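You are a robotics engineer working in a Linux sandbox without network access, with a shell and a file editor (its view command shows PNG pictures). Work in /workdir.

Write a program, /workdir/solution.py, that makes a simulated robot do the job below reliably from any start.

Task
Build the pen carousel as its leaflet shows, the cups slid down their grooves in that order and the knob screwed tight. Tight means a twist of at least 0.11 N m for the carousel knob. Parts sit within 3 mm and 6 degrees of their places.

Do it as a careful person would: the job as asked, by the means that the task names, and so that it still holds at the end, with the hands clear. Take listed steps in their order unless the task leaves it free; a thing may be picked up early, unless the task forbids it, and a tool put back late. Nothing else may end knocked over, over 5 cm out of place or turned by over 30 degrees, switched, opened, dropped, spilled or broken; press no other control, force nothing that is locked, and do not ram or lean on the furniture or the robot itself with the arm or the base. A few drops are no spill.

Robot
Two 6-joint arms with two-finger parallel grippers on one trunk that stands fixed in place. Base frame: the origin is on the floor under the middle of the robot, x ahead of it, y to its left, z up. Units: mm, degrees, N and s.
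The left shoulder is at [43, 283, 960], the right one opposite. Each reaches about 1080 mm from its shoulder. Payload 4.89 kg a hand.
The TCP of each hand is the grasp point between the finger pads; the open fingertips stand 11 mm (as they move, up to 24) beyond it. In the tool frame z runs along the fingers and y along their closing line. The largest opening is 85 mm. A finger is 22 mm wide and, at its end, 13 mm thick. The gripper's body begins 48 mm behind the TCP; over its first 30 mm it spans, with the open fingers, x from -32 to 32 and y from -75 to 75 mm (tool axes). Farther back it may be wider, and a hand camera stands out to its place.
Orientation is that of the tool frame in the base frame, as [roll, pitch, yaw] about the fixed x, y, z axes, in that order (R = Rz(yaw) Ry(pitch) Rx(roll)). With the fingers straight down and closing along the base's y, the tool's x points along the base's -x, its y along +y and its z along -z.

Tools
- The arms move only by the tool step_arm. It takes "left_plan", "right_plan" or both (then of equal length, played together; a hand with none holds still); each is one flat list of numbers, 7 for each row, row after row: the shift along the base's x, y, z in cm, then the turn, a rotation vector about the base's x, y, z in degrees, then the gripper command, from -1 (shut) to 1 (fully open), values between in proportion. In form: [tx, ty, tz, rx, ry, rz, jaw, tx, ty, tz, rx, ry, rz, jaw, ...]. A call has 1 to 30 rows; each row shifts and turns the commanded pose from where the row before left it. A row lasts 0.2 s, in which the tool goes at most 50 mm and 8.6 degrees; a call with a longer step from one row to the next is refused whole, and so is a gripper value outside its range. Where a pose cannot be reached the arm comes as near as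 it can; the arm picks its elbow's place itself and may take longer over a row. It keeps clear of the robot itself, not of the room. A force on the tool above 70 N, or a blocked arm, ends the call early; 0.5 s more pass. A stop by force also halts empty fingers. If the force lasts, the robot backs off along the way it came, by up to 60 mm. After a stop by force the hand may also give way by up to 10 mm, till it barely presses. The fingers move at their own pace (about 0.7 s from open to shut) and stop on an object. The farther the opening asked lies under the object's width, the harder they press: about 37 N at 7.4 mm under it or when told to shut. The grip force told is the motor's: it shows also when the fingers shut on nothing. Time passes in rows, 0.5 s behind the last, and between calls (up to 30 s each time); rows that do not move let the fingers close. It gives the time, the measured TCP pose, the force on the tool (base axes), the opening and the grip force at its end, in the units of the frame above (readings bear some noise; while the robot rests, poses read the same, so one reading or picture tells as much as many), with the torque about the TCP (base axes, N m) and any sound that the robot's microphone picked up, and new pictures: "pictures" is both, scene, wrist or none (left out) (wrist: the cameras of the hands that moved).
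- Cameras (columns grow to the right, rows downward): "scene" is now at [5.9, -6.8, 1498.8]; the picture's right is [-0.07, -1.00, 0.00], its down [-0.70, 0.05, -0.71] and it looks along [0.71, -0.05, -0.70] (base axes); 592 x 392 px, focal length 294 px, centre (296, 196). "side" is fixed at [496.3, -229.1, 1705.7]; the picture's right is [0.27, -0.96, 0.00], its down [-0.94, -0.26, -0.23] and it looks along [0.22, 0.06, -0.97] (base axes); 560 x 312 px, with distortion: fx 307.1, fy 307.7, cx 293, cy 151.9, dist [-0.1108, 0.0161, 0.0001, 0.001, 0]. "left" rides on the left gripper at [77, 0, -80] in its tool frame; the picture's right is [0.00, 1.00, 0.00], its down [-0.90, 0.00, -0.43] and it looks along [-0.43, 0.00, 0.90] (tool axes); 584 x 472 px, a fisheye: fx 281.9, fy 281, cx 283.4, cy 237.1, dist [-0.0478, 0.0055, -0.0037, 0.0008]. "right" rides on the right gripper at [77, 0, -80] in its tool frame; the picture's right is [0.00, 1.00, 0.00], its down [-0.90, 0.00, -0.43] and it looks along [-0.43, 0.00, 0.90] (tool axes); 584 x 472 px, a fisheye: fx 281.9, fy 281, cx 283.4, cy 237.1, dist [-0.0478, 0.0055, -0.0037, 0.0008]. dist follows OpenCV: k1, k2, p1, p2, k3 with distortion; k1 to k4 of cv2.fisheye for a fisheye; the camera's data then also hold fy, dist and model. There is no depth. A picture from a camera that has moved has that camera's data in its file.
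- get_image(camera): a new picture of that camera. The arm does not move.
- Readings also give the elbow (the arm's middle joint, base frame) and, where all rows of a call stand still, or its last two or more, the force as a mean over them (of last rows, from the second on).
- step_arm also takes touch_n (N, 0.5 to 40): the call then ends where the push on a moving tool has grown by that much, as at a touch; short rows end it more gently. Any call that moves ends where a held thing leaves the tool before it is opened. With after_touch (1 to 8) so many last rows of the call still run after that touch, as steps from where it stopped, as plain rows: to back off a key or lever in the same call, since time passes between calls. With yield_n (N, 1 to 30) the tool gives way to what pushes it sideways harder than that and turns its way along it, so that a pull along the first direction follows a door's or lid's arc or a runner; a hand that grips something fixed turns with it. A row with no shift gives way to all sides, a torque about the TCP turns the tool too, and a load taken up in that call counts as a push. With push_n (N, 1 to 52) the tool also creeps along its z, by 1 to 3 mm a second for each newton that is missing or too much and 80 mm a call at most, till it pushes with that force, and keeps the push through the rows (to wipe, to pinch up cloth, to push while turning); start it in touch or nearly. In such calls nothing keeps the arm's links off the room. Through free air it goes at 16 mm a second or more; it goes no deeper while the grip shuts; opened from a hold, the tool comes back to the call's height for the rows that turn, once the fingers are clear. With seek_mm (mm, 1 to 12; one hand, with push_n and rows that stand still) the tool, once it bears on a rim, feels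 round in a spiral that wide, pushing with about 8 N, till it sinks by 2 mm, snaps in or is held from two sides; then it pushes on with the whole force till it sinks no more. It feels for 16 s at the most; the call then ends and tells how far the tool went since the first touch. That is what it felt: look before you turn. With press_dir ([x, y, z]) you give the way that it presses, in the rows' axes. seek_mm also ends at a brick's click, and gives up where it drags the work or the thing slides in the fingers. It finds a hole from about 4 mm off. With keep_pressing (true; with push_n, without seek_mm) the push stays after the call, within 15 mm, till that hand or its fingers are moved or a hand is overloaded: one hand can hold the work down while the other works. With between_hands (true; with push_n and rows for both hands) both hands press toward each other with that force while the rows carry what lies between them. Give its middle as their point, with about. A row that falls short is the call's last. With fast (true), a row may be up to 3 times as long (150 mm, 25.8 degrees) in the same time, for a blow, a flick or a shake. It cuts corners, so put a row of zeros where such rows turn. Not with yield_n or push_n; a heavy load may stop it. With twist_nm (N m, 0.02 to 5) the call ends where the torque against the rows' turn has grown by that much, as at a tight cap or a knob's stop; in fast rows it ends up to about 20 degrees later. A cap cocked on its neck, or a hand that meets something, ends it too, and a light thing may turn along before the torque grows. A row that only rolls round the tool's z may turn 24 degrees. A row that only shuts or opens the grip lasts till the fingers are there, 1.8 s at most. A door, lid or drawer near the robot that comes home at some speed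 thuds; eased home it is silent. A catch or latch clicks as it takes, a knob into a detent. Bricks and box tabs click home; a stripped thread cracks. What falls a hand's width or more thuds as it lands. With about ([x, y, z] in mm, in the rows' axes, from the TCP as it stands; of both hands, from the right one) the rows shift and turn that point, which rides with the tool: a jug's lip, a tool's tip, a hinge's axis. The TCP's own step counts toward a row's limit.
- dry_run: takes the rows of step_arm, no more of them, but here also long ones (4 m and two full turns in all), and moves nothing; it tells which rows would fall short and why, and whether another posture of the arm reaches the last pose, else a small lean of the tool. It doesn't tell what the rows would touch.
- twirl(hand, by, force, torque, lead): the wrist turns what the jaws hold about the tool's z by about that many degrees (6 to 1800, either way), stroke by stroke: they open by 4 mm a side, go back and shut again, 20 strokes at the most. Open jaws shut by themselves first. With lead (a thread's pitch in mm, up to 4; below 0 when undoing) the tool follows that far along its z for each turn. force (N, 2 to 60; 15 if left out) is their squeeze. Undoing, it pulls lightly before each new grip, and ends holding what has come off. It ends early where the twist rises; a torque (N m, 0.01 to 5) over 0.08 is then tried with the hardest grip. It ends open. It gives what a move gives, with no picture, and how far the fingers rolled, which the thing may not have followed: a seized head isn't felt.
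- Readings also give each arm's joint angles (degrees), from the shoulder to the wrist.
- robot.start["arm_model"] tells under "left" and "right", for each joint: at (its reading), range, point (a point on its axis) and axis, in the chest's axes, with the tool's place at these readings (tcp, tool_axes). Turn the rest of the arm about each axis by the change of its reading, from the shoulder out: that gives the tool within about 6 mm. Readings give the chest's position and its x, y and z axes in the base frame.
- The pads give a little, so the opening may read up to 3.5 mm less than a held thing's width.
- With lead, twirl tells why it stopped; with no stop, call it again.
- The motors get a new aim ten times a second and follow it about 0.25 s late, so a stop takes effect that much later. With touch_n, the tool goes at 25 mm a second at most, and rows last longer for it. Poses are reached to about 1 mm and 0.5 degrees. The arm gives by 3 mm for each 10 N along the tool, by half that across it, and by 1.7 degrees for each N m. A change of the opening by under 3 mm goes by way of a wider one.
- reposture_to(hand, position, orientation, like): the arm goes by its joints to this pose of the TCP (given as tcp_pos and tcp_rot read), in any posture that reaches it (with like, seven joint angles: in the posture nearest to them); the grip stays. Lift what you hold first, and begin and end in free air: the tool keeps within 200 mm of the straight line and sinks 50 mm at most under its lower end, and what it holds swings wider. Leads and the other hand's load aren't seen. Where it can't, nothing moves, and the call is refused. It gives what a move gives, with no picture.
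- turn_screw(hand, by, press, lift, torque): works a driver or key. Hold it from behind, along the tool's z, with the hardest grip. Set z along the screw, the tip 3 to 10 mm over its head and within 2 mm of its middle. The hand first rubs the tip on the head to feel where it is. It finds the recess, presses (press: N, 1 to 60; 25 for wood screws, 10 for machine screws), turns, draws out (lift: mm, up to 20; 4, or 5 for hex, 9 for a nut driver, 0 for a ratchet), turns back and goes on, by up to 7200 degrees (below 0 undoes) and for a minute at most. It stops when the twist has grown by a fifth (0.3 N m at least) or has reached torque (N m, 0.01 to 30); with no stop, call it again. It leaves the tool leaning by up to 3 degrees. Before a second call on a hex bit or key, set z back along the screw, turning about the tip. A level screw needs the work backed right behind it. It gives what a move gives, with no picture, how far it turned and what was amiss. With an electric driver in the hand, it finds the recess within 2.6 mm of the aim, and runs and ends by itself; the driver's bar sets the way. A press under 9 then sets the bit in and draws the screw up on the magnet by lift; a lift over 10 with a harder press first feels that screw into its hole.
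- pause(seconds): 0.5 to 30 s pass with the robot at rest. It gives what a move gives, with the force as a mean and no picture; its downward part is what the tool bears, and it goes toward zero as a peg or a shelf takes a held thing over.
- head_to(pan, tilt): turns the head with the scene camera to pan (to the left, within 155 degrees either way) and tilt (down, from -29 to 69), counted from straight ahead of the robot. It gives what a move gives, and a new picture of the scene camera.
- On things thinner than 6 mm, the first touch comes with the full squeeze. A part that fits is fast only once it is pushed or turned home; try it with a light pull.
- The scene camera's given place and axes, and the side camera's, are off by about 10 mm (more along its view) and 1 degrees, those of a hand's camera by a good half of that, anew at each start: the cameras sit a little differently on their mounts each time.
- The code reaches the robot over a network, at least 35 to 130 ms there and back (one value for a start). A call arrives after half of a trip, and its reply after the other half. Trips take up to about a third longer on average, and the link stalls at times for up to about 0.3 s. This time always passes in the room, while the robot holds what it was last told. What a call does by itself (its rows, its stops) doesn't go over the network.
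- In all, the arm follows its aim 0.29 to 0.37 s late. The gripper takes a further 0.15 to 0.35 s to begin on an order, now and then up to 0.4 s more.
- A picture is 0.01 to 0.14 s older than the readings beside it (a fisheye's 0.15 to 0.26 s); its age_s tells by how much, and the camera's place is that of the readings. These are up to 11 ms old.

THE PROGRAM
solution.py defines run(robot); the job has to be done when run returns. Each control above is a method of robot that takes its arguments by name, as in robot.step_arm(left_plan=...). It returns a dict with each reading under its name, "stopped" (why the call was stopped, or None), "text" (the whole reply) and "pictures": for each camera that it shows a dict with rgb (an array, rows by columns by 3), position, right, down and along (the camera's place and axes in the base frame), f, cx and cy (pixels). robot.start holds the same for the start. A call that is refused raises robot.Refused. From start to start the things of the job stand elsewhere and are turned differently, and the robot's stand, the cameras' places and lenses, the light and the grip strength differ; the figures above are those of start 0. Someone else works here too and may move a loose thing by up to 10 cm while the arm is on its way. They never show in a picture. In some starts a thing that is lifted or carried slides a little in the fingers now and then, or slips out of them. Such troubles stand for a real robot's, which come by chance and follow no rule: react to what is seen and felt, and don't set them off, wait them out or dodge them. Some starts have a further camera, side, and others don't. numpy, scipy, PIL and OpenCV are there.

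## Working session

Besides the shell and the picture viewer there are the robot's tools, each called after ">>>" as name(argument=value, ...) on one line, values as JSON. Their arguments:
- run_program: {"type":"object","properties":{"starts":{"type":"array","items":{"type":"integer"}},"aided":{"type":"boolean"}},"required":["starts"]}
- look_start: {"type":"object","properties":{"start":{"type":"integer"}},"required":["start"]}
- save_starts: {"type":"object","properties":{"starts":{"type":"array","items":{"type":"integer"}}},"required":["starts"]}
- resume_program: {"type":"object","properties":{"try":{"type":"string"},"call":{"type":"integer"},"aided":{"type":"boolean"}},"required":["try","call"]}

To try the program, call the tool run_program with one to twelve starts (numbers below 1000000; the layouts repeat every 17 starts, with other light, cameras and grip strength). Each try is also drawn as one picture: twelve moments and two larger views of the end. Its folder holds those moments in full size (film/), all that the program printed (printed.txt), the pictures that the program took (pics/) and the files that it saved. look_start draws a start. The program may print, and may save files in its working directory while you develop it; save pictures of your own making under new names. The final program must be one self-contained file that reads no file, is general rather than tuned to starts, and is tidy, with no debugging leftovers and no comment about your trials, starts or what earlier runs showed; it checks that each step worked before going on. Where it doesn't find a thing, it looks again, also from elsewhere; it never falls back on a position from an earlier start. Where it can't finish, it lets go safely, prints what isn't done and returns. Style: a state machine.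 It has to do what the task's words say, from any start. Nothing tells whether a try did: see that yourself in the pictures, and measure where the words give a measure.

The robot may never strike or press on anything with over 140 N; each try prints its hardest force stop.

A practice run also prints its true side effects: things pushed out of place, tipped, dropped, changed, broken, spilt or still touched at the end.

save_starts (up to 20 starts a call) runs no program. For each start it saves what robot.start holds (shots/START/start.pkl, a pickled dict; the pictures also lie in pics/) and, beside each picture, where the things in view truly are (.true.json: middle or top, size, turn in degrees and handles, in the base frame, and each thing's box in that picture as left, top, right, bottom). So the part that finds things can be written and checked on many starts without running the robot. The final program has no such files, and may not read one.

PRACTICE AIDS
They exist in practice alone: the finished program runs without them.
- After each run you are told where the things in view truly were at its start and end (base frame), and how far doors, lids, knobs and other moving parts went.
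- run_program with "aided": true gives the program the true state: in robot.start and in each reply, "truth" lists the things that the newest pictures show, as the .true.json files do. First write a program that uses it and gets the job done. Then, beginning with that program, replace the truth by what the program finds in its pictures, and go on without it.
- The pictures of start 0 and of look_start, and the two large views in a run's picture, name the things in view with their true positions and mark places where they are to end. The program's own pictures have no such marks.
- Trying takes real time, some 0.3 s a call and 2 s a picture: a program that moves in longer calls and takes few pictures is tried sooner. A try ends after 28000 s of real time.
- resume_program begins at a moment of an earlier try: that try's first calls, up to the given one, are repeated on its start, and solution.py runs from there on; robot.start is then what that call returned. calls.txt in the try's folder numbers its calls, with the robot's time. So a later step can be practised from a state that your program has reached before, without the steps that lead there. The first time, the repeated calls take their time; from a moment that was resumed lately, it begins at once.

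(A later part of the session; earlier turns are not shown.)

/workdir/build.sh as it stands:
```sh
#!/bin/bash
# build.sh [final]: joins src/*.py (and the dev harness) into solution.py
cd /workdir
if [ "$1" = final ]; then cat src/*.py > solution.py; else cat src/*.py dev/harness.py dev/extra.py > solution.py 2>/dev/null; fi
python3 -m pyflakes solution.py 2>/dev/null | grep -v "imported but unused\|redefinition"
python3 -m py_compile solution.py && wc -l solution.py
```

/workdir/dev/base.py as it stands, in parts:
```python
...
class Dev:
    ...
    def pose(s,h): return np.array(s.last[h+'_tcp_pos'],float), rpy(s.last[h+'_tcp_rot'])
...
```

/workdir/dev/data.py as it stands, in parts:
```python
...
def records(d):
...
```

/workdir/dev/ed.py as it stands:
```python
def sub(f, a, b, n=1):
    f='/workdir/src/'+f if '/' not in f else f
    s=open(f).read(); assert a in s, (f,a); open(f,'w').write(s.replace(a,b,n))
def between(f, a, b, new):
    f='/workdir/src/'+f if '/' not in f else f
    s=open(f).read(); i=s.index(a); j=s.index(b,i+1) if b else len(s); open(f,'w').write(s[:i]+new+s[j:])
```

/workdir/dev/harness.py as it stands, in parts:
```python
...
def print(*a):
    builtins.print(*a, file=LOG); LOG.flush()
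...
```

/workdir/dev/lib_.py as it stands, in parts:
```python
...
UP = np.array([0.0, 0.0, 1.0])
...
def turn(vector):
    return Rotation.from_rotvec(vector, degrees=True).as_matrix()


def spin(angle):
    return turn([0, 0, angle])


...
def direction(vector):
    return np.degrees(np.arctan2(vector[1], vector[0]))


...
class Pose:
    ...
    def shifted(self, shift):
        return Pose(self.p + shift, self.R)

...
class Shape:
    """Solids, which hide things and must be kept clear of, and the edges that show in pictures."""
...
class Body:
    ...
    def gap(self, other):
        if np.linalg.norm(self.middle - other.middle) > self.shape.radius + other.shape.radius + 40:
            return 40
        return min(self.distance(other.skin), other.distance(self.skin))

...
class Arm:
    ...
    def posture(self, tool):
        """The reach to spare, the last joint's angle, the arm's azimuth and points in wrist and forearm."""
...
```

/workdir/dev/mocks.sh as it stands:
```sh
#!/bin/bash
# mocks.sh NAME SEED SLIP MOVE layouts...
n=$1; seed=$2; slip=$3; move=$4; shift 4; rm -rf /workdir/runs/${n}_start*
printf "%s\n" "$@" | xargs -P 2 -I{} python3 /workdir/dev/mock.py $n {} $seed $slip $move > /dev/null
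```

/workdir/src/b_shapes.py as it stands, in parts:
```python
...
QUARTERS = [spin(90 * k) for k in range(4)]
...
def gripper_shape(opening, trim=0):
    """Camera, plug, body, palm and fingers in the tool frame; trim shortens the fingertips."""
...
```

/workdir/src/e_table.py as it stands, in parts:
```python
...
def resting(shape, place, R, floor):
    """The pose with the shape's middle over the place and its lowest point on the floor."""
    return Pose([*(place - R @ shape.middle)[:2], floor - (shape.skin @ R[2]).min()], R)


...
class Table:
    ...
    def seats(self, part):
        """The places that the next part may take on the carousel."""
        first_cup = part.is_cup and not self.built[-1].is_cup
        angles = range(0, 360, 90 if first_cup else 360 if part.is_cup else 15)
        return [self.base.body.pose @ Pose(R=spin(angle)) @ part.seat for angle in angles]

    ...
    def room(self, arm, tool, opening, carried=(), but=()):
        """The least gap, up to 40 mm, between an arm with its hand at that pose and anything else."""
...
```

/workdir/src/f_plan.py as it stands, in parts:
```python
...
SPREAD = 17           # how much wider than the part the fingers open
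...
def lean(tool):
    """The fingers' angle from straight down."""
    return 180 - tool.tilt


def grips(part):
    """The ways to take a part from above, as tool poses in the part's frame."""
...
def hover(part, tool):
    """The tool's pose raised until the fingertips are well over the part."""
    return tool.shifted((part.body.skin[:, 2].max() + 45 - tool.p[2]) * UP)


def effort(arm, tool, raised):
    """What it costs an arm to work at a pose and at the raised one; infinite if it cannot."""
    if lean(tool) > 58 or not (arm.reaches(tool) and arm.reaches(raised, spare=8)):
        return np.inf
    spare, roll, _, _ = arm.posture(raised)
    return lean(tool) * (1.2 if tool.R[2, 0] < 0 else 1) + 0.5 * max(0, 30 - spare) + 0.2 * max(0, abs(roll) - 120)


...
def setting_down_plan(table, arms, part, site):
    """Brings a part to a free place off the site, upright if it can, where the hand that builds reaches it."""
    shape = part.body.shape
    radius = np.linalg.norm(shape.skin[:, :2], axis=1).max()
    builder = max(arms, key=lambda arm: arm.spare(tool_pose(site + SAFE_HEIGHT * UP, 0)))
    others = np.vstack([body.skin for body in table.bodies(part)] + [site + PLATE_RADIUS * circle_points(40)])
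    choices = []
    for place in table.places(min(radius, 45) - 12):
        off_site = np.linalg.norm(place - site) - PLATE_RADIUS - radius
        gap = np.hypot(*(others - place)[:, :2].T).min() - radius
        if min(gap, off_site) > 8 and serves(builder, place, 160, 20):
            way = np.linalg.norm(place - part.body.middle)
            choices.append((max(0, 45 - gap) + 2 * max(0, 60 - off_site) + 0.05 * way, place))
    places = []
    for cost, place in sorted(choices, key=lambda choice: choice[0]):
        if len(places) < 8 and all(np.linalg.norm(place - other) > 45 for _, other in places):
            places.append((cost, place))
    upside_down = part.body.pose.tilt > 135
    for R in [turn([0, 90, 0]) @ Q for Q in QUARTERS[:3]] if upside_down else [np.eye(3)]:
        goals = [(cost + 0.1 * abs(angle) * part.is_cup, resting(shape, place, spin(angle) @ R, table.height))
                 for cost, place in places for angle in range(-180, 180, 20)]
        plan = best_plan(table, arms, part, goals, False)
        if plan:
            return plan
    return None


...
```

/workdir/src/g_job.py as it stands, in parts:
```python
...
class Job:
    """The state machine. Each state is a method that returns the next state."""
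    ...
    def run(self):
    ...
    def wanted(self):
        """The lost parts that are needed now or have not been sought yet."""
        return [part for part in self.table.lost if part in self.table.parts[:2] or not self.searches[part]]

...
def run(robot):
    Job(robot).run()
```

```bash
cd /workdir && grep -v "step_arm\|   load\|   track" runs/f1_start14/trace.txt | head -120
```

```text
[0 t=0] survey left ['foot', 'ring', 'turntable', 'red cup', 'yellow cup', 'teal cup', 'blue cup', 'knob']
   plan right ring mounts=True cost 19 lean 0->0 roll -113->-1 from [665. 204. 730.] to [743. -62. 746.] cpu 0.8
[44 t=62] approach right ring
[50 t=74] take right ring
[53 t=79] carry right ring
[57 t=85] mate right ring
[63 t=95] slide right ring
[66 t=102] seek right ['ring']
The ring is in its place.
   plan left turntable mounts=True cost 29 lean 0->0 roll -89->-77 from [815. 135. 730.] to [743. -62. 755.] cpu 1.2
[68 t=102] approach right turntable
[75 t=115] take left turntable
[78 t=121] carry left turntable
[82 t=128] mate left turntable
[88 t=138] slide left turntable
[92 t=149] seek left ['turntable']
The turntable is in its place.
   plan right red cup mounts=True cost 42 lean 12->12 roll 0->-91 from [898. -29. 730.] to [ 758. -111.  759.] cpu 0.1
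[94 t=150] approach left red cup
[101 t=164] take right red cup
[104 t=169] carry right red cup
[108 t=175] mate right red cup
[116 t=187] slide right red cup
[119 t=193] seek right ['red cup']
The red cup is in its place.
   plan right yellow cup mounts=True cost 22 lean 0->0 roll 38->-1 from [ 739. -222.  730.] to [792. -47. 759.] cpu 0.1
[121 t=194] approach right yellow cup
[125 t=200] take right yellow cup
[128 t=205] carry right yellow cup
[133 t=213] mate right yellow cup
[141 t=225] slide right yellow cup
[144 t=231] seek right ['yellow cup']
The yellow cup is in its place.
   plan right teal cup mounts=True cost 32 lean 0->0 roll 10->-94 from [ 875. -160.  730.] to [728. -13. 759.] cpu 0.1
[146 t=232] approach right teal cup
[150 t=235] take right teal cup
[153 t=241] carry right teal cup
[157 t=247] mate right teal cup
[165 t=260] slide right teal cup
[168 t=266] seek right ['teal cup']
The teal cup is in its place.
   plan right blue cup mounts=False cost 12 lean 0->0 roll -5->2 from [ 724. -306.  730.] to [ 723. -308.  730.] cpu 0.4
[170 t=267] approach right blue cup
[175 t=273] take right blue cup
[178 t=278] carry right blue cup
[180 t=281] set_down right blue cup
[186 t=289] seek right ['blue cup']
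   plan right blue cup mounts=False cost 12 lean 0->0 roll 2->2 from [ 723. -308.  730.] to [ 723. -308.  730.] cpu 0.4
[188 t=289] approach right blue cup
[191 t=291] take right blue cup
[194 t=297] carry right blue cup
[195 t=298] set_down right blue cup
[201 t=306] seek right ['blue cup']
   plan right blue cup mounts=False cost 12 lean 0->0 roll 2->2 from [ 723. -308.  730.] to [ 723. -308.  730.] cpu 0.4
[203 t=306] approach right blue cup
[206 t=308] take right blue cup
[209 t=313] carry right blue cup
[210 t=315] set_down right blue cup
[216 t=323] seek right ['blue cup']
   plan right blue cup mounts=False cost 12 lean 0->0 roll 2->2 from [ 723. -308.  730.] to [ 723. -308.  730.] cpu 0.4
[218 t=323] approach right blue cup
[222 t=326] take right blue cup
[225 t=332] carry right blue cup
[227 t=334] set_down right blue cup
[233 t=342] seek right ['blue cup']
   plan right blue cup mounts=False cost 12 lean 0->0 roll 2->2 from [ 723. -309.  730.] to [ 723. -308.  730.] cpu 0.4
[235 t=343] approach right blue cup
[238 t=344] take right blue cup
[241 t=350] carry right blue cup
[243 t=352] set_down right blue cup
[249 t=360] seek right ['blue cup']
   plan right blue cup mounts=False cost 12 lean 0->0 roll 2->2 from [ 723. -308.  730.] to [ 723. -308.  730.] cpu 0.4
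[251 t=361] approach right blue cup
[254 t=363] take right blue cup
[257 t=368] carry right blue cup
[258 t=369] set_down right blue cup
[264 t=377] seek right ['blue cup']
   plan right blue cup mounts=False cost 12 lean 0->0 roll 2->2 from [ 723. -308.  730.] to [ 723. -308.  730.] cpu 0.4
[266 t=378] approach right blue cup
[269 t=380] take right blue cup
[272 t=385] carry right blue cup
[274 t=387] set_down right blue cup
[280 t=396] seek right ['blue cup']
   plan right blue cup mounts=False cost 12 lean 0->0 roll 2->2 from [ 723. -308.  730.] to [ 723. -308.  730.] cpu 0.4
[282 t=396] approach right blue cup
[285 t=398] take right blue cup
[288 t=403] carry right blue cup
[289 t=405] set_down right blue cup
[295 t=413] seek right ['blue cup']
   plan right blue cup mounts=False cost 12 lean 0->0 roll 2->2 from [ 723. -308.  730.] to [ 723. -308.  730.] cpu 0.4
[297 t=413] approach right blue cup
[300 t=415] take right blue cup
[303 t=420] carry right blue cup
[304 t=421] set_down right blue cup
[310 t=430] seek right ['blue cup']
   plan right blue cup mounts=False cost 12 lean 0->0 roll 2->2 from [ 723. -308.  730.] to [ 723. -308.  730.] cpu 0.4
[312 t=430] approach right blue cup
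[315 t=432] take right blue cup
[318 t=437] carry right blue cup
[319 t=439] set_down right blue cup
[325 t=447] seek right ['blue cup']
   plan right blue cup mounts=False cost 12 lean 0->0 roll 2->2 from [ 723. -308.  730.] to [ 723. -308.  730.] cpu 0.4
[327 t=447] approach right blue cup
[330 t=449] take right blue cup
[333 t=454] carry right blue cup
[334 t=456] set_down right blue cup
[340 t=464] seek right ['blue cup']
   plan right blue cup mounts=False cost 12 lean 0->0 roll 2->2 from [ 723. -308.  730.] to [ 723. -308.  730.] cpu 0.4
[342 t=464] approach right blue cup
[345 t=466] take right blue cup
[348 t=472] carry right blue cup
[349 t=473] set_down right blue cup
[355 t=481] seek right ['blue cup']
   plan right blue cup mounts=False cost 12 lean 0->0 roll 2->2 from [ 723. -308.  730.] to [ 723. -308.  730.] cpu 0.4
[357 t=481] approach right blue cup
[360 t=483] take right blue cup
[363 t=488] carry right blue cup
[364 t=490] set_down right blue cup
[370 t=498] seek right ['blue cup']
   plan right blue cup mounts=False cost 12 lean 0->0 roll 2->2 from [ 723. -308.  730.] to [ 723. -308.  730.] cpu 0.4
```

```bash
cd /workdir && PYTHONPATH=dev python3 - <<'E'
from ed import *
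sub('dev/mock.py',"run(m)\norder","""if os.environ.get('AT'):
    _ch=Job.choose
    def choose(s):
        if len(s.table.built)==int(os.environ['AT']) and not s.wanted():
            globals()['job']=s; exec(open(os.environ['SCRIPT']).read(),globals()); sys.exit()
        return _ch(s)
    Job.choose=choose
run(m)
order""")
E
cat > /tmp/s1.py <<'E'
table=job.table; part=table.loose[0]; P=builtins.print
seat=table.seats(part)[0]
P(seat.p, direction(seat.R[:,0]))
for arm in job.arms:
  for grip in grips(part):
    t=seat@grip; rise=table.height+part.entry+20-seat.p[2]
    e=effort(arm,t,t.shifted(rise*UP)); s=part.body.pose@grip
    if lean(t)<25:
        hand=gripper_shape(round(part.width+SPREAD),trim=5)
        P(arm.name,'lean',round(lean(t)),'cam',grip.R[:,0].round(1),'eff',round(e,1),'roll',round(arm.posture(t)[1]),'room',round(table.room(arm,t,part.width+SPREAD,but=[part]),1),[round(Body(Shape([so]),t).gap(table.base.body)) for so in hand.solids],'start',round(effort(arm,s,hover(part,s)),1))
E
./build.sh; FAST=1 AT=5 SCRIPT=/tmp/s1.py python3 dev/mock.py dbg 14 0
```

```text
1699 solution.py
[694.23 -76.91 759.2 ] -163.00000000000009
left lean 0 cam [0. 1. 0.] eff 3.1 roll 136 room -17.5 [29, 24, 22, 4, 40, 36, -6, -17] start inf
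left lean 12 cam [ 0.   1.  -0.2] eff 18.1 roll 139 room -17.1 [14, 21, 20, 4, 40, 36, -6, -17] start inf
left lean 12 cam [0.  1.  0.2] eff 14.7 roll 133 room -17.1 [24, 40, 20, 4, 40, 40, -6, -17] start inf
left lean 22 cam [ 0.   0.9 -0.4] eff 38.3 roll 142 room -11.3 [10, 20, 20, -5, 40, 32, -8, -11] start inf
left lean 22 cam [0.  0.9 0.4] eff 24.5 roll 132 room -10.8 [26, 27, 21, 4, 40, 37, -8, -11] start inf
left lean 0 cam [-1.  0.  0.] eff 2.9 roll -134 room 7.6 [8, 40, 22, 8, 14, 8, 14, 8] start inf
left lean 12 cam [-1.   0.  -0.2] eff 17.9 roll -138 room -3.2 [-2, 39, 11, -3, 9, -2, 9, 3] start inf
left lean 12 cam [-1.   0.   0.2] eff 14.5 roll -132 room 12.0 [18, 40, 28, 16, 12, 13, 12, 12] start inf
left lean 22 cam [-0.9  0.  -0.4] eff 30.6 roll -141 room -11.4 [1, 36, 6, -11, 4, -11, 4, -2] start inf
left lean 22 cam [-0.9  0.   0.4] eff 24.3 roll -131 room 12.2 [25, 40, 40, 19, 12, 16, 13, 15] start inf
left lean 0 cam [-0. -1.  0.] eff 0.0 roll -44 room -17.5 [32, 24, 22, 4, -6, -17, 40, 36] start inf
left lean 12 cam [-0.  -1.  -0.2] eff 14.4 roll -47 room -17.1 [33, 21, 20, 4, -6, -17, 40, 40] start inf
left lean 12 cam [-0.  -1.   0.2] eff 12.0 roll -41 room -17.1 [24, 17, 20, 4, -6, -17, 40, 36] start inf
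left lean 22 cam [-0.  -0.9 -0.4] eff 26.4 roll -48 room -10.8 [23, 21, 21, 4, -8, -11, 40, 37] start inf
left lean 22 cam [-0.  -0.9  0.4] eff 29.5 roll -38 room -11.3 [26, 6, 20, -5, -8, -11, 40, 32] start inf
left lean 0 cam [ 1. -0.  0.] eff 0.0 roll 46 room 8.2 [40, 10, 22, 8, 14, 8, 14, 8] start inf
left lean 12 cam [ 1.  -0.  -0.2] eff 14.4 roll 48 room 12.0 [40, 21, 28, 16, 12, 12, 12, 13] start inf
left lean 12 cam [ 1.  -0.   0.2] eff 12.0 roll 42 room -3.2 [40, 0, 11, -3, 9, 3, 9, -2] start inf
left lean 22 cam [ 0.9 -0.  -0.4] eff 26.4 roll 49 room 12.2 [40, 27, 40, 19, 13, 15, 12, 16] start inf
left lean 22 cam [ 0.9 -0.   0.4] eff 22.0 roll 39 room -11.4 [35, 2, 6, -11, 4, -2, 4, -11] start inf
right lean 0 cam [0. 1. 0.] eff 0.0 roll 89 room -17.5 [29, 24, 22, 4, 40, 36, -6, -17] start 0.0
right lean 12 cam [ 0.   1.  -0.2] eff 14.4 roll 94 room -17.1 [14, 21, 20, 4, 40, 36, -6, -17] start 14.4
right lean 12 cam [0.  1.  0.2] eff 12.0 roll 85 room -17.1 [24, 40, 20, 4, 40, 40, -6, -17] start 12.0
right lean 22 cam [ 0.   0.9 -0.4] eff 26.4 roll 98 room -11.3 [10, 20, 20, -5, 40, 32, -8, -11] start 26.4
right lean 22 cam [0.  0.9 0.4] eff 22.0 roll 81 room -10.8 [26, 27, 21, 4, 40, 37, -8, -11] start 22.0
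right lean 0 cam [-1.  0.  0.] eff inf roll 179 room 7.6 [8, 40, 22, 8, 14, 8, 14, 8] start 0.0
right lean 12 cam [-1.   0.  -0.2] eff inf roll 179 room -3.2 [-2, 39, 11, -3, 9, -2, 9, 3] start 14.4
right lean 12 cam [-1.   0.   0.2] eff inf roll 179 room 12.0 [18, 40, 28, 16, 12, 13, 12, 12] start 12.0
right lean 22 cam [-0.9  0.  -0.4] eff inf roll 179 room -11.4 [1, 36, 6, -11, 4, -11, 4, -2] start 26.4
right lean 22 cam [-0.9  0.   0.4] eff inf roll 179 room 12.2 [25, 40, 40, 19, 12, 16, 13, 15] start 22.0
right lean 0 cam [-0. -1.  0.] eff 0.0 roll -91 room -17.5 [32, 24, 22, 4, -6, -17, 40, 36] start 0.0
right lean 12 cam [-0.  -1.  -0.2] eff 14.4 roll -95 room -17.1 [33, 21, 20, 4, -6, -17, 40, 40] start 14.4
right lean 12 cam [-0.  -1.   0.2] eff 12.0 roll -86 room -17.1 [24, 17, 20, 4, -6, -17, 40, 36] start 12.0
right lean 22 cam [-0.  -0.9 -0.4] eff 26.4 roll -99 room -10.8 [23, 21, 21, 4, -8, -11, 40, 37] start 26.4
right lean 22 cam [-0.  -0.9  0.4] eff 22.0 roll -82 room -11.3 [26, 6, 20, -5, -8, -11, 40, 32] start 22.0
right lean 0 cam [ 1. -0.  0.] eff 0.0 roll -1 room 8.2 [40, 10, 22, 8, 14, 8, 14, 8] start inf
right lean 12 cam [ 1.  -0.  -0.2] eff 14.4 roll -1 room 12.0 [40, 21, 28, 16, 12, 12, 12, 13] start inf
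right lean 12 cam [ 1.  -0.   0.2] eff 12.0 roll -1 room -3.2 [40, 0, 11, -3, 9, 3, 9, -2] start inf
right lean 22 cam [ 0.9 -0.  -0.4] eff 26.4 roll -1 room 12.2 [40, 27, 40, 19, 13, 15, 12, 16] start inf
right lean 22 cam [ 0.9 -0.   0.4] eff 22.0 roll -1 room -11.4 [35, 2, 6, -11, 4, -2, 4, -11] start inf
```

```bash
cd /workdir && PYTHONPATH=dev python3 - <<'E'
from ed import *
sub('src/f_plan.py','''    upside_down = part.body.pose.tilt > 135
    for R in [turn([0, 90, 0]) @ Q for Q in QUARTERS[:3]] if upside_down else [np.eye(3)]:
        goals = [(cost + 0.1 * abs(angle) * part.is_cup, resting(shape, place, spin(angle) @ R, table.height))
''','''    upright = table.seats(part)[0].upright if part is table.loose[0] else np.eye(3)
    for R in [turn([0, 90, 0]) @ Q for Q in QUARTERS[:3]] if part.body.pose.tilt > 135 else [upright]:
        goals = [(cost + 0.3 * abs(angle) * part.is_cup, resting(shape, place, spin(angle) @ R, table.height))
''')
sub('src/f_plan.py','"""Brings a part to a free place off the site, upright if it can, where the hand that builds reaches it."""','''"""Brings a part to a free place off the site where the hand that builds reaches it, turned as in
    its seat if it can. A part that stands on its head is laid on its side first."""''')
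E
./build.sh; time FAST=1 dev/mocks.sh f1 0 0 0 14 0 2 3 6 12; python3 dev/judge.py f1
```

```text
1700 solution.py
== f1_start0 END t=571 calls  RESULT ok
   144 plan right teal cup mounts=False cost 48 lean 12->12 roll 65->82 from [905. -82. 730.] to [ 852. -233.  730.] cpu 1.6
== f1_start2 END t=581 calls  RESULT ok
   92 plan right red cup mounts=False cost 27 lean 0->0 roll -102->3 from [ 666. -270.  730.] to [ 720. -287.  730.] cpu 1.5
== f1_start3 END t=569 calls  RESULT ok
   0 plan left knob mounts=False cost 56 lean 0->0 roll -22->67 from [850. -27. 730.] to [ 648. -200.  730.] cpu 13.7
== f1_start6 END t=611 calls  RESULT ok
   0 plan right foot mounts=False cost 21 lean 0->0 roll -72->-71 from [ 842. -115.  730.] to [ 828. -140.  730.] cpu 1.3
   161 plan right teal cup mounts=False cost 29 lean 0->0 roll 109->36 from [ 892. -257.  730.] to [ 802. -365.  730.] cpu 0.9
== f1_start12 END t=573 calls  RESULT ok
   197 plan right knob mounts=False cost 60 lean 12->12 roll 90->1 from [625.   6. 730.] to [708. 100. 730.] cpu 11.2
== f1_start14 END t=569 calls  RESULT ok
   168 plan right blue cup mounts=False cost 20 lean 0->0 roll -5->-161 from [ 724. -306.  730.] to [ 717. -309.  730.] cpu 0.8
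real	1m37.882s
user	2m45.239s
sys	0m3.636s
```

```bash
cd /workdir && time dev/mocks.sh m1 0 0.1 0.3 6 8; python3 dev/judge.py m1
```

```text
== m1_start6 END t=915 calls  RESULT ok
   0 plan right yellow cup mounts=False cost 80 lean 0->0 roll 84->-107 from [ 709. -117.  730.] to [ 843. -321.  730.] cpu 3.3
   52 MOCK yellow cup fell 65 to [ 707. -122.  730.] tilt 0
   52 carry: the held thing left the tool
   55 plan right foot mounts=False cost 21 lean 0->0 roll -117->93 from [ 842. -115.  730.] to [ 828. -128.  730.] cpu 1.0
   76 plan left yellow cup mounts=False cost 58 lean 0->0 roll -97->17 from [ 707. -122.  730.] to [795.  52. 730.] cpu 4.2
   78 MOCK moved yellow cup [ 630. -122.  730.]
   78 The yellow cup is not where it was.
   110 plan left turntable mounts=True cost 83 lean 22->22 roll 121->146 from [918.  68. 730.] to [ 828. -129.  754.] cpu 2.8
   122 MOCK slide
   122 MOCK turntable fell 170 to [678.   8. 730.] tilt 0
   122 carry: the held thing left the tool
   133 MOCK moved turntable [618.  19. 730.]
   133 The turntable is not where it was.
   297 screw: the knob sticks 5 mm above its seat: the twist at the wrist rose to the torque asked for
   313 plan right knob mounts=True cost 22 lean 0->2 roll 78->-26 from [ 825. -124.  873.] to [ 827. -129.  868.] cpu 0.7
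   323 take: the fingers did not close on the knob
   327 plan right knob mounts=True cost 21 lean 0->1 roll -101->-26 from [ 828. -129.  868.] to [ 827. -129.  868.] cpu 0.7
   334 take: the fingers did not close on the knob
   338 plan right knob mounts=True cost 21 lean 1->0 roll -11->-26 from [ 828. -128.  868.] to [ 827. -129.  868.] cpu 0.7
   345 take: the fingers did not close on the knob
   349 plan right knob mounts=True cost 21 lean 1->0 roll -101->109 from [ 827. -128.  868.] to [ 827. -129.  868.] cpu 0.7
   356 take: the fingers did not close on the knob
   360 plan right knob mounts=True cost 21 lean 0->1 roll 79->-26 from [ 828. -128.  868.] to [ 827. -129.  868.] cpu 0.7
   367 take: the fingers did not close on the knob
   371 plan right knob mounts=True cost 21 lean 1->0 roll -12->109 from [ 829. -129.  868.] to [ 827. -129.  868.] cpu 0.8
   378 take: the fingers did not close on the knob
   382 plan right knob mounts=True cost 21 lean 1->0 roll 79->-26 from [ 828. -129.  868.] to [ 827. -129.  868.] cpu 0.5
   389 take: the fingers did not close on the knob
   393 plan right knob mounts=True cost 21 lean 0->1 roll -101->-26 from [ 829. -130.  868.] to [ 827. -129.  868.] cpu 0.6
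   400 take: the fingers did not close on the knob
   404 plan right knob mounts=True cost 21 lean 1->0 roll -11->-26 from [ 829. -128.  868.] to [ 827. -129.  868.] cpu 0.4
   411 take: the fingers did not close on the knob
   415 plan right knob mounts=True cost 21 lean 1->0 roll -101->-116 from [ 828. -129.  868.] to [ 827. -129.  868.] cpu 0.4
   422 take: the fingers did not close on the knob
   426 plan right knob mounts=True cost 21 lean 1->0 roll -11->-26 from [ 829. -128.  868.] to [ 827. -129.  868.] cpu 0.4
   433 take: the fingers did not close on the knob
   437 plan right knob mounts=True cost 21 lean 1->0 roll -101->109 from [ 828. -129.  868.] to [ 827. -129.  868.] cpu 0.4
   444 take: the fingers did not close on the knob
   449 plan right knob mounts=True cost 21 lean 0->1 roll 79->-26 from [ 829. -129.  868.] to [ 827. -129.  868.] cpu 0.6
   456 take: the fingers did not close on the knob
   461 plan right knob mounts=True cost 21 lean 1->0 roll -11->-26 from [ 829. -130.  871.] to [ 827. -129.  868.] cpu 0.4
   469 take: the fingers did not close on the knob
   473 plan right knob mounts=True cost 21 lean 1->0 roll -101->-26 from [ 829. -129.  868.] to [ 827. -129.  868.] cpu 0.3
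   480 take: the fingers did not close on the knob
   486 plan right knob mounts=True cost 21 lean 1->0 roll -11->-26 from [ 829. -128.  868.] to [ 827. -129.  868.] cpu 0.7
   493 take: the fingers did not close on the knob
   497 plan right knob mounts=True cost 21 lean 1->0 roll -101->109 from [ 829. -129.  868.] to [ 827. -129.  868.] cpu 0.7
   504 take: the fingers did not close on the knob
   504 Not done: the knob is not in its place.
   probes ring:7.6 turn:7.1 red:7.4 yell:7.1 teal:6.8 blue:6.8 knob:3.4 examine 2
== m1_start8 END t=818 calls  RESULT ok
   0 plan right foot mounts=False cost 21 lean 0->0 roll -87->-88 from [ 839. -121.  730.] to [ 816. -104.  730.] cpu 1.1
   63 MOCK moved ring [687. -52. 730.]
   63 MOCK moved ring [696.   2. 730.]
   63 The ring is not where it was.
   92 plan left turntable mounts=True cost 66 lean 12->12 roll 74->-3 from [841. 130. 730.] to [ 816. -104.  754.] cpu 3.8
   248 MOCK slide
   259 screw: the knob sticks 4 mm above its seat: the twist at the wrist rose to the torque asked for
   273 plan right knob mounts=True cost 20 lean 1->0 roll -118->-73 from [ 817. -101.  872.] to [ 816. -104.  868.] cpu 0.8
   280 take: the fingers did not close on the knob
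   295 plan right knob mounts=True cost 21 lean 0->1 roll -58->-73 from [ 814. -102.  872.] to [ 816. -104.  868.] cpu 0.7
   302 take: the fingers did not close on the knob
   306 plan right knob mounts=True cost 21 lean 0->1 roll -59->-73 from [ 814. -102.  872.] to [ 816. -104.  868.] cpu 0.6
   312 take: the fingers did not close on the knob
   316 plan right knob mounts=True cost 21 lean 0->1 roll -59->-73 from [ 814. -101.  872.] to [ 816. -104.  868.] cpu 0.4
   323 take: the fingers did not close on the knob
   327 plan right knob mounts=True cost 21 lean 0->1 roll -59->-73 from [ 814. -101.  872.] to [ 816. -104.  868.] cpu 0.7
   333 take: the fingers did not close on the knob
   337 plan right knob mounts=True cost 21 lean 0->1 roll -60->-73 from [ 815. -101.  871.] to [ 816. -104.  868.] cpu 0.7
   344 take: the fingers did not close on the knob
   348 plan right knob mounts=True cost 21 lean 0->1 roll -60->-73 from [ 815. -101.  872.] to [ 816. -104.  868.] cpu 0.8
   355 take: the fingers did not close on the knob
   359 plan right knob mounts=True cost 21 lean 0->1 roll -60->-73 from [ 816. -101.  872.] to [ 816. -104.  868.] cpu 0.7
   366 take: the fingers did not close on the knob
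   370 plan right knob mounts=True cost 21 lean 0->1 roll -61->-73 from [ 815. -100.  872.] to [ 816. -104.  868.] cpu 0.4
   377 take: the fingers did not close on the knob
   381 plan right knob mounts=True cost 21 lean 0->1 roll -61->-73 from [ 815. -100.  872.] to [ 816. -104.  868.] cpu 0.5
   388 take: the fingers did not close on the knob
   392 plan right knob mounts=True cost 21 lean 0->1 roll -61->-73 from [ 816. -101.  871.] to [ 816. -104.  868.] cpu 0.4
   399 take: the fingers did not close on the knob
   404 plan right knob mounts=True cost 21 lean 0->1 roll -32->-73 from [ 816. -100.  872.] to [ 816. -104.  868.] cpu 0.4
   411 take: the fingers did not close on the knob
   415 plan right knob mounts=True cost 21 lean 1->0 roll 59->-73 from [ 816. -101.  868.] to [ 816. -104.  868.] cpu 0.8
   422 take: the fingers did not close on the knob
   426 plan right knob mounts=True cost 21 lean 0->1 roll -107->-73 from [ 817. -102.  868.] to [ 816. -104.  868.] cpu 0.7
   433 take: the fingers did not close on the knob
   437 plan right knob mounts=True cost 21 lean 0->1 roll 73->-73 from [ 818. -100.  868.] to [ 816. -104.  868.] cpu 0.7
   444 take: the fingers did not close on the knob
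   448 plan right knob mounts=True cost 21 lean 0->1 roll -107->-73 from [ 817. -102.  868.] to [ 816. -104.  868.] cpu 0.5
   455 take: the fingers did not close on the knob
   459 plan right knob mounts=True cost 21 lean 1->0 roll -16->-73 from [ 818. -101.  868.] to [ 816. -104.  868.] cpu 0.4
   466 take: the fingers did not close on the knob
   470 plan right knob mounts=True cost 21 lean 1->0 roll -106->17 from [ 817. -101.  867.] to [ 816. -104.  868.] cpu 0.4
   477 take: the fingers did not close on the knob
   477 Not done: the knob is not in its place.
   probes ring:7.7 turn:6.7 red:7.4 yell:7.3 teal:7.6 blue:7.4 knob:3.5 examine 4
real	2m57.075s
user	5m11.557s
sys	0m14.673s
```

```bash
cd /workdir && cat dev/data.py dev/shot.py dev/calls.py; tail -32 runs/017_start1/trace.txt | cut -c1-220; tail -22 runs/017_start2/trace.txt | cut -c1-220
```

```text
import sys, pickle, numpy as np, cv2
from PIL import Image
np.set_printoptions(precision=2, suppress=True, linewidth=200)
def library(*names):
    import glob
    src=''.join(open(f).read() for f in sorted(glob.glob('/workdir/src/*.py')) if not names or f.split('/')[-1][0] in names)
    open('/workdir/dev/lib_.py','w').write(src)
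def records(d):
    out=[]
    with open(f'/workdir/runs/{d}/log.pkl','rb') as f:
        while True:
            try: n,kw,r=pickle.load(f)
            except EOFError: break
            for p in (r.get('pictures') or {}).values(): p['rgb']=cv2.imdecode(np.frombuffer(p['rgb'],np.uint8),1)
            out.append((n,kw,r))
    return out
def tile(ims,cols):
    h=max(i.shape[0] for i in ims); w=max(i.shape[1] for i in ims)
    out=np.zeros((h*((len(ims)+cols-1)//cols),w*cols,3),np.uint8)
    for k,i in enumerate(ims):
        if i.ndim==2: i=np.dstack([i]*3)
        out[(k//cols)*h:(k//cols)*h+i.shape[0],(k%cols)*w:(k%cols)*w+i.shape[1]]=i
    return out
def save(ims,cols,name='a'): Image.fromarray(tile(ims,cols)).save(f'/workdir/dev/{name}.png')
"""shot.py RUN i j ...: pictures of those calls"""
from data import *
rec=records(sys.argv[1]); ims=[]
for i in map(int,sys.argv[2:]):
    while not rec[i][2].get('pictures'): i-=1
    ims.append(list(rec[i][2]['pictures'].values())[0]['rgb'][::-1,::-1])
save(ims,min(len(ims),2))
from data import *
rec=records(sys.argv[1]); h=sys.argv[2]
for i in range(int(sys.argv[3]),int(sys.argv[4])+1):
    n,kw,r=rec[i]
    pl=np.array(kw.get(h+'_plan',[])).reshape(-1,7)
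    print(i,n,len(pl),(pl[:,:6].sum(0)*[10,10,10,1,1,1]).round(1) if len(pl) else '',{k:v for k,v in kw.items() if 'plan' not in k},r.get('time'),r.get(h+'_tcp_pos'),r.get(h+'_wrist_force'),r.get(h+'_gripper_width'),r.get(h+'_grip_force'),(r.get('stopped') or '')[:70])
   # 358 step_arm 8  [806.3, -28.5, 818.0] F [0.5, 0.9, 1.4] M [0.08, 0.08, 0.0] depth 53.9
[360 t=668] seek right ['blue cup']
   track foot True [0.8 0.5] [754.19 -27.24 731.3 ] ERR [ 1.3 -0.2  1. ] yaw -0.7 tilt 0.1/0 
   seated blue cup True [0.85 0.8 ] [-0.53  0.58 -0.43 -0.15  0.1   1.67]
The blue cup is in its place.
   plan right knob mounts=True cost 20 lean 0->0 roll 117->-8 from [694. 158. 730.] to [754. -27. 869.] cpu 1.4
[362 t=669] approach right knob
   track knob True [0.72 0.92] [694.17 158.04 729.74] ERR [-0.8  0.  -0.6] yaw 0.0 tilt 0.0/0 
[368 t=678] take right knob
   # 369 step_arm 5  [693.3, 158.3, 757.7] F [0.6, -0.6, -0.4] M [-0.04, 0.02, 0.04] 
[371 t=684] carry right knob
   load True [0.54 0.86] at [-0.33  0.31 28.22] step [ 0.24  0.23 -0.26 -0.09  0.85 -0.01] w 31.5 ERR [ 0.1  0.1 -1. ] yaw 0.0 tilt 0.7/0
   track foot True [0.81 0.45] [753.63 -26.39 730.96] ERR [0.5 0.4 0.7] yaw -0.6 tilt 0.2/0 
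[375 t=692] mate right knob
   load True [0.58 0.88] at [-0.48  0.31 28.22] step [ 0.14  0.03  0.    0.08 -0.32  0.  ] w 31.5 ERR [ 1.1  0.3 -1.4] yaw 0.0 tilt 0.6/1
   track foot True [0.81 0.51] [753.24 -26.81 731.17] ERR [0.3 0.2 0.9] yaw -0.7 tilt 0.0/0 
   # 382 step_arm 2.5 STOP [753.0, -27.2, 905.5] F [0.1, 1.0, -0.9] M [0.03, -0.04, -0.01] depth 3.6
[382 t=703] screw right knob
   # 383 ['fingers rolled: 720.0']
   # 383 twirl   [753.2, -26.4, 904.0] F [-1.0, -0.5, -0.2] M [-0.02, 0.03, 0.0] 
   track knob True [0.68 0.82] [753.21 -26.48 873.21] ERR [ 0.4  0.6 -0.1] yaw 0.0 tilt 0.9/0 
   # 387 ['fingers rolled: 720.0']
   # 387 twirl   [753.4, -26.6, 897.8] F [0.1, 0.1, -0.1] M [0.0, -0.01, -0.01] 
   track knob True [0.68 0.85] [753.12 -26.48 870.74] ERR [ 0.4  0.6 -0.6] yaw 0.0 tilt 1.3/0 
   # 390 ['fingers rolled: 720.0']
   # 390 twirl   [754.0, -26.1, 895.8] F [-0.3, 0.1, -0.4] M [-0.02, -0.02, -0.03] 
   track knob True [0.66 0.82] [753.22 -26.33 868.06] ERR [ 0.5  0.8 -0.2] yaw 0.0 tilt 1.5/0 
   # 397 ['fingers rolled: 146.0']
   # 397 twirl  STOP [753.4, -26.5, 895.3] F [0.1, 0.7, 0.2] M [0.01, 0.01, -0.01] 
   track knob True [0.67 0.69] [753.18 -26.23 867.47] ERR [ 0.4  0.9 -0.8] yaw 0.0 tilt 1.3/0 
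The carousel is built and its knob is tight.
END t=915 calls 401 cpu 85
[313 t=521] carry right knob
   load True [0.64 0.76] at [-1.24  0.33 28.68] step [-0.12  1.01 -0.31 -0.02  0.41 -0.01] w 31.9 ERR [ 0.1  0.7 -1.1] yaw 0.0 tilt 0.5/1
   track foot True [0.8  0.38] [756.82 -63.13 731.08] ERR [-0.3  0.1  0.8] yaw -0.1 tilt 0.2/0 
[317 t=527] mate right knob
   load True [0.57 0.71] at [-1.03  0.46 28.45] step [-0.22 -0.1   0.22  0.09  0.25 -0.01] w 31.9 ERR [-0.4  1.  -0.5] yaw 0.0 tilt 0.3/1
   track foot True [0.78 0.41] [756.77 -63.2  730.9 ] ERR [-0.3  0.   0.6] yaw -0.1 tilt 0.2/0 
   # 326 step_arm 2.5 STOP [757.1, -63.4, 905.0] F [-0.9, 0.1, -0.4] M [-0.01, 0.02, 0.01] depth 4.1
[326 t=539] screw right knob
   # 327 ['fingers rolled: 720.0']
   # 327 twirl   [757.1, -62.8, 900.4] F [-0.2, 0.1, 0.1] M [0.01, 0.0, 0.01] 
   track knob True [0.6  0.72] [757.27 -63.45 872.65] ERR [ 0.2 -0.5 -0.6] yaw 0.0 tilt 0.4/0 
   # 332 ['fingers rolled: 720.0']
   # 332 twirl   [757.0, -63.2, 898.0] F [0.5, 0.4, -0.7] M [0.0, -0.01, -0.06] 
   track knob True [0.59 0.71] [757.46 -63.42 870.26] ERR [ 0.3 -0.5 -1. ] yaw 0.0 tilt 0.7/0 
   # 335 ['fingers rolled: 720.0']
   # 335 twirl   [757.2, -63.1, 896.3] F [-0.4, 0.2, 0.3] M [0.05, -0.01, -0.03] 
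   track knob True [0.65 0.74] [757.6  -63.1  867.85] ERR [ 0.4 -0.2 -0.5] yaw 0.0 tilt 1.0/0 
   # 338 ['fingers rolled: 113.0']
   # 338 twirl  STOP [757.2, -62.9, 895.8] F [0.0, 0.7, 0.5] M [0.03, -0.03, -0.01] 
   track knob True [0.65 0.82] [757.67 -62.69 867.37] ERR [ 0.7  0.3 -0.9] yaw 0.0 tilt 0.3/0 
The carousel is built and its knob is tight.
END t=730 calls 342 cpu 65
```

```bash
cd /workdir && cat dev/ed.py; python3 - <<'E'
import sys; sys.path.insert(0,'dev')
from data import *
rec=records('017_start2')
for i in (327,338):
    r=rec[i][2]; print(rec[i][1], [k for k in r.keys()]); print(r['text'][:1500]); print(r['stopped'])
E
```

```text
def sub(f, a, b, n=1):
    f='/workdir/src/'+f if '/' not in f else f
    s=open(f).read(); assert a in s, (f,a); open(f,'w').write(s.replace(a,b,n))
def between(f, a, b, new):
    f='/workdir/src/'+f if '/' not in f else f
    s=open(f).read(); i=s.index(a); j=s.index(b,i+1) if b else len(s); open(f,'w').write(s[:i]+new+s[j:])
{'hand': 'right', 'by': 720, 'force': 15, 'torque': 0.2, 'lead': 1.25} ['stopped', 'text', 'time', 'left_tcp_pos', 'left_tcp_rot', 'left_wrist_force', 'left_mean force', 'left_moment', 'left_gripper_width', 'left_grip_force', 'left_joint angles', 'left_elbow', 'right_tcp_pos', 'right_tcp_rot', 'right_wrist_force', 'right_mean force', 'right_moment', 'right_gripper_width', 'right_grip_force', 'right_joint angles', 'right_elbow', 'chest position', 'chest axes', 'head pan, tilt', 'fingers rolled', 'strokes', 'truth', 'pictures']
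time: 584.1
left_tcp_pos: [478.6, 521.4, 1079.4]
left_tcp_rot: [-179.8, 0.3, -180.0]
left_wrist_force: [0.7, 0.9, 0.8]
left_mean force: [-0.27, -0.13, 0.1]
left_moment: [-0.03, -0.01, 0.02]
left_gripper_width: 38.3
left_grip_force: 0.1
left_joint angles: [-31.9, -10.8, 0.0, 109.1, 98.4, 89.7, -31.9]
left_elbow: [-5.6, 370.9, 1378.3]
right_tcp_pos: [757.1, -62.8, 900.4]
right_tcp_rot: [179.7, 0.1, 55.5]
right_wrist_force: [-0.2, 0.1, 0.1]
right_mean force: [0.39, -0.02, -0.05]
right_moment: [0.01, 0.0, 0.01]
right_gripper_width: 47.6
right_grip_force: 0.1
right_joint angles: [17.4, 44.6, 0.0, 63.3, 108.0, 90.2, 141.8]
right_elbow: [341.4, -325.8, 1261.9]
chest position: [0.1, 0.0, 960.0]
chest axes: [[1.0, 0.0, 0.0], [0.0, 1.0, 0.0], [0.0, 0.0, 1.0]]
head pan, tilt: [-3.1, 43.9]
fingers rolled: 720.0
strokes: 5
None
{'hand': 'right', 'by': 720, 'force': 15, 'torque': 0.2, 'lead': 1.25} ['stopped', 'text', 'time', 'left_tcp_pos', 'left_tcp_rot', 'left_wrist_force', 'left_mean force', 'left_moment', 'left_gripper_width', 'left_grip_force', 'left_joint angles', 'left_elbow', 'right_tcp_pos', 'right_tcp_rot', 'right_wrist_force', 'right_mean force', 'right_moment', 'right_gripper_width', 'right_grip_force', 'right_joint angles', 'right_elbow', 'chest position', 'chest axes', 'head pan, tilt', 'fingers rolled', 'strokes', 'truth', 'pictures']
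time: 723.8
left_tcp_pos: [478.6, 521.4, 1079.4]
left_tcp_rot: [-179.8, 0.3, -180.0]
left_wrist_force: [-0.2, 0.3, 0.3]
left_mean force: [-0.19, 0.25, 0.05]
left_moment: [0.01, -0.01, 0.0]
left_gripper_width: 38.3
left_grip_force: 0.0
left_joint angles: [-31.9, -10.8, 0.0, 109.1, 98.4, 89.7, -31.9]
left_elbow: [-5.6, 370.9, 1378.3]
right_tcp_pos: [757.2, -62.9, 895.8]
right_tcp_rot: [-179.8, 0.1, 169.4]
right_wrist_force: [0.0, 0.7, 0.5]
right_mean force: [0.09, 0.06, 0.28]
right_moment: [0.03, -0.03, -0.01]
right_gripper_width: 47.2
right_grip_force: 0.0
right_joint angles: [17.3, 44.9, 0.0, 63.5, 108.4, 90.2, 28.0]
right_elbow: [346.1, -324.0, 1261.9]
chest position: [0.1, 0.0, 960.0]
chest axes: [[1.0, 0.0, 0.0], [0.0, 1.0, 0.0], [0.0, 0.0, 1.0]]
head pan, tilt: [-3.1, 43.9]
fingers rolled: 113.0
strokes: 3
stopped: the twist at the wrist rose to the torque asked for
the twist at the wrist rose to the torque asked for
```

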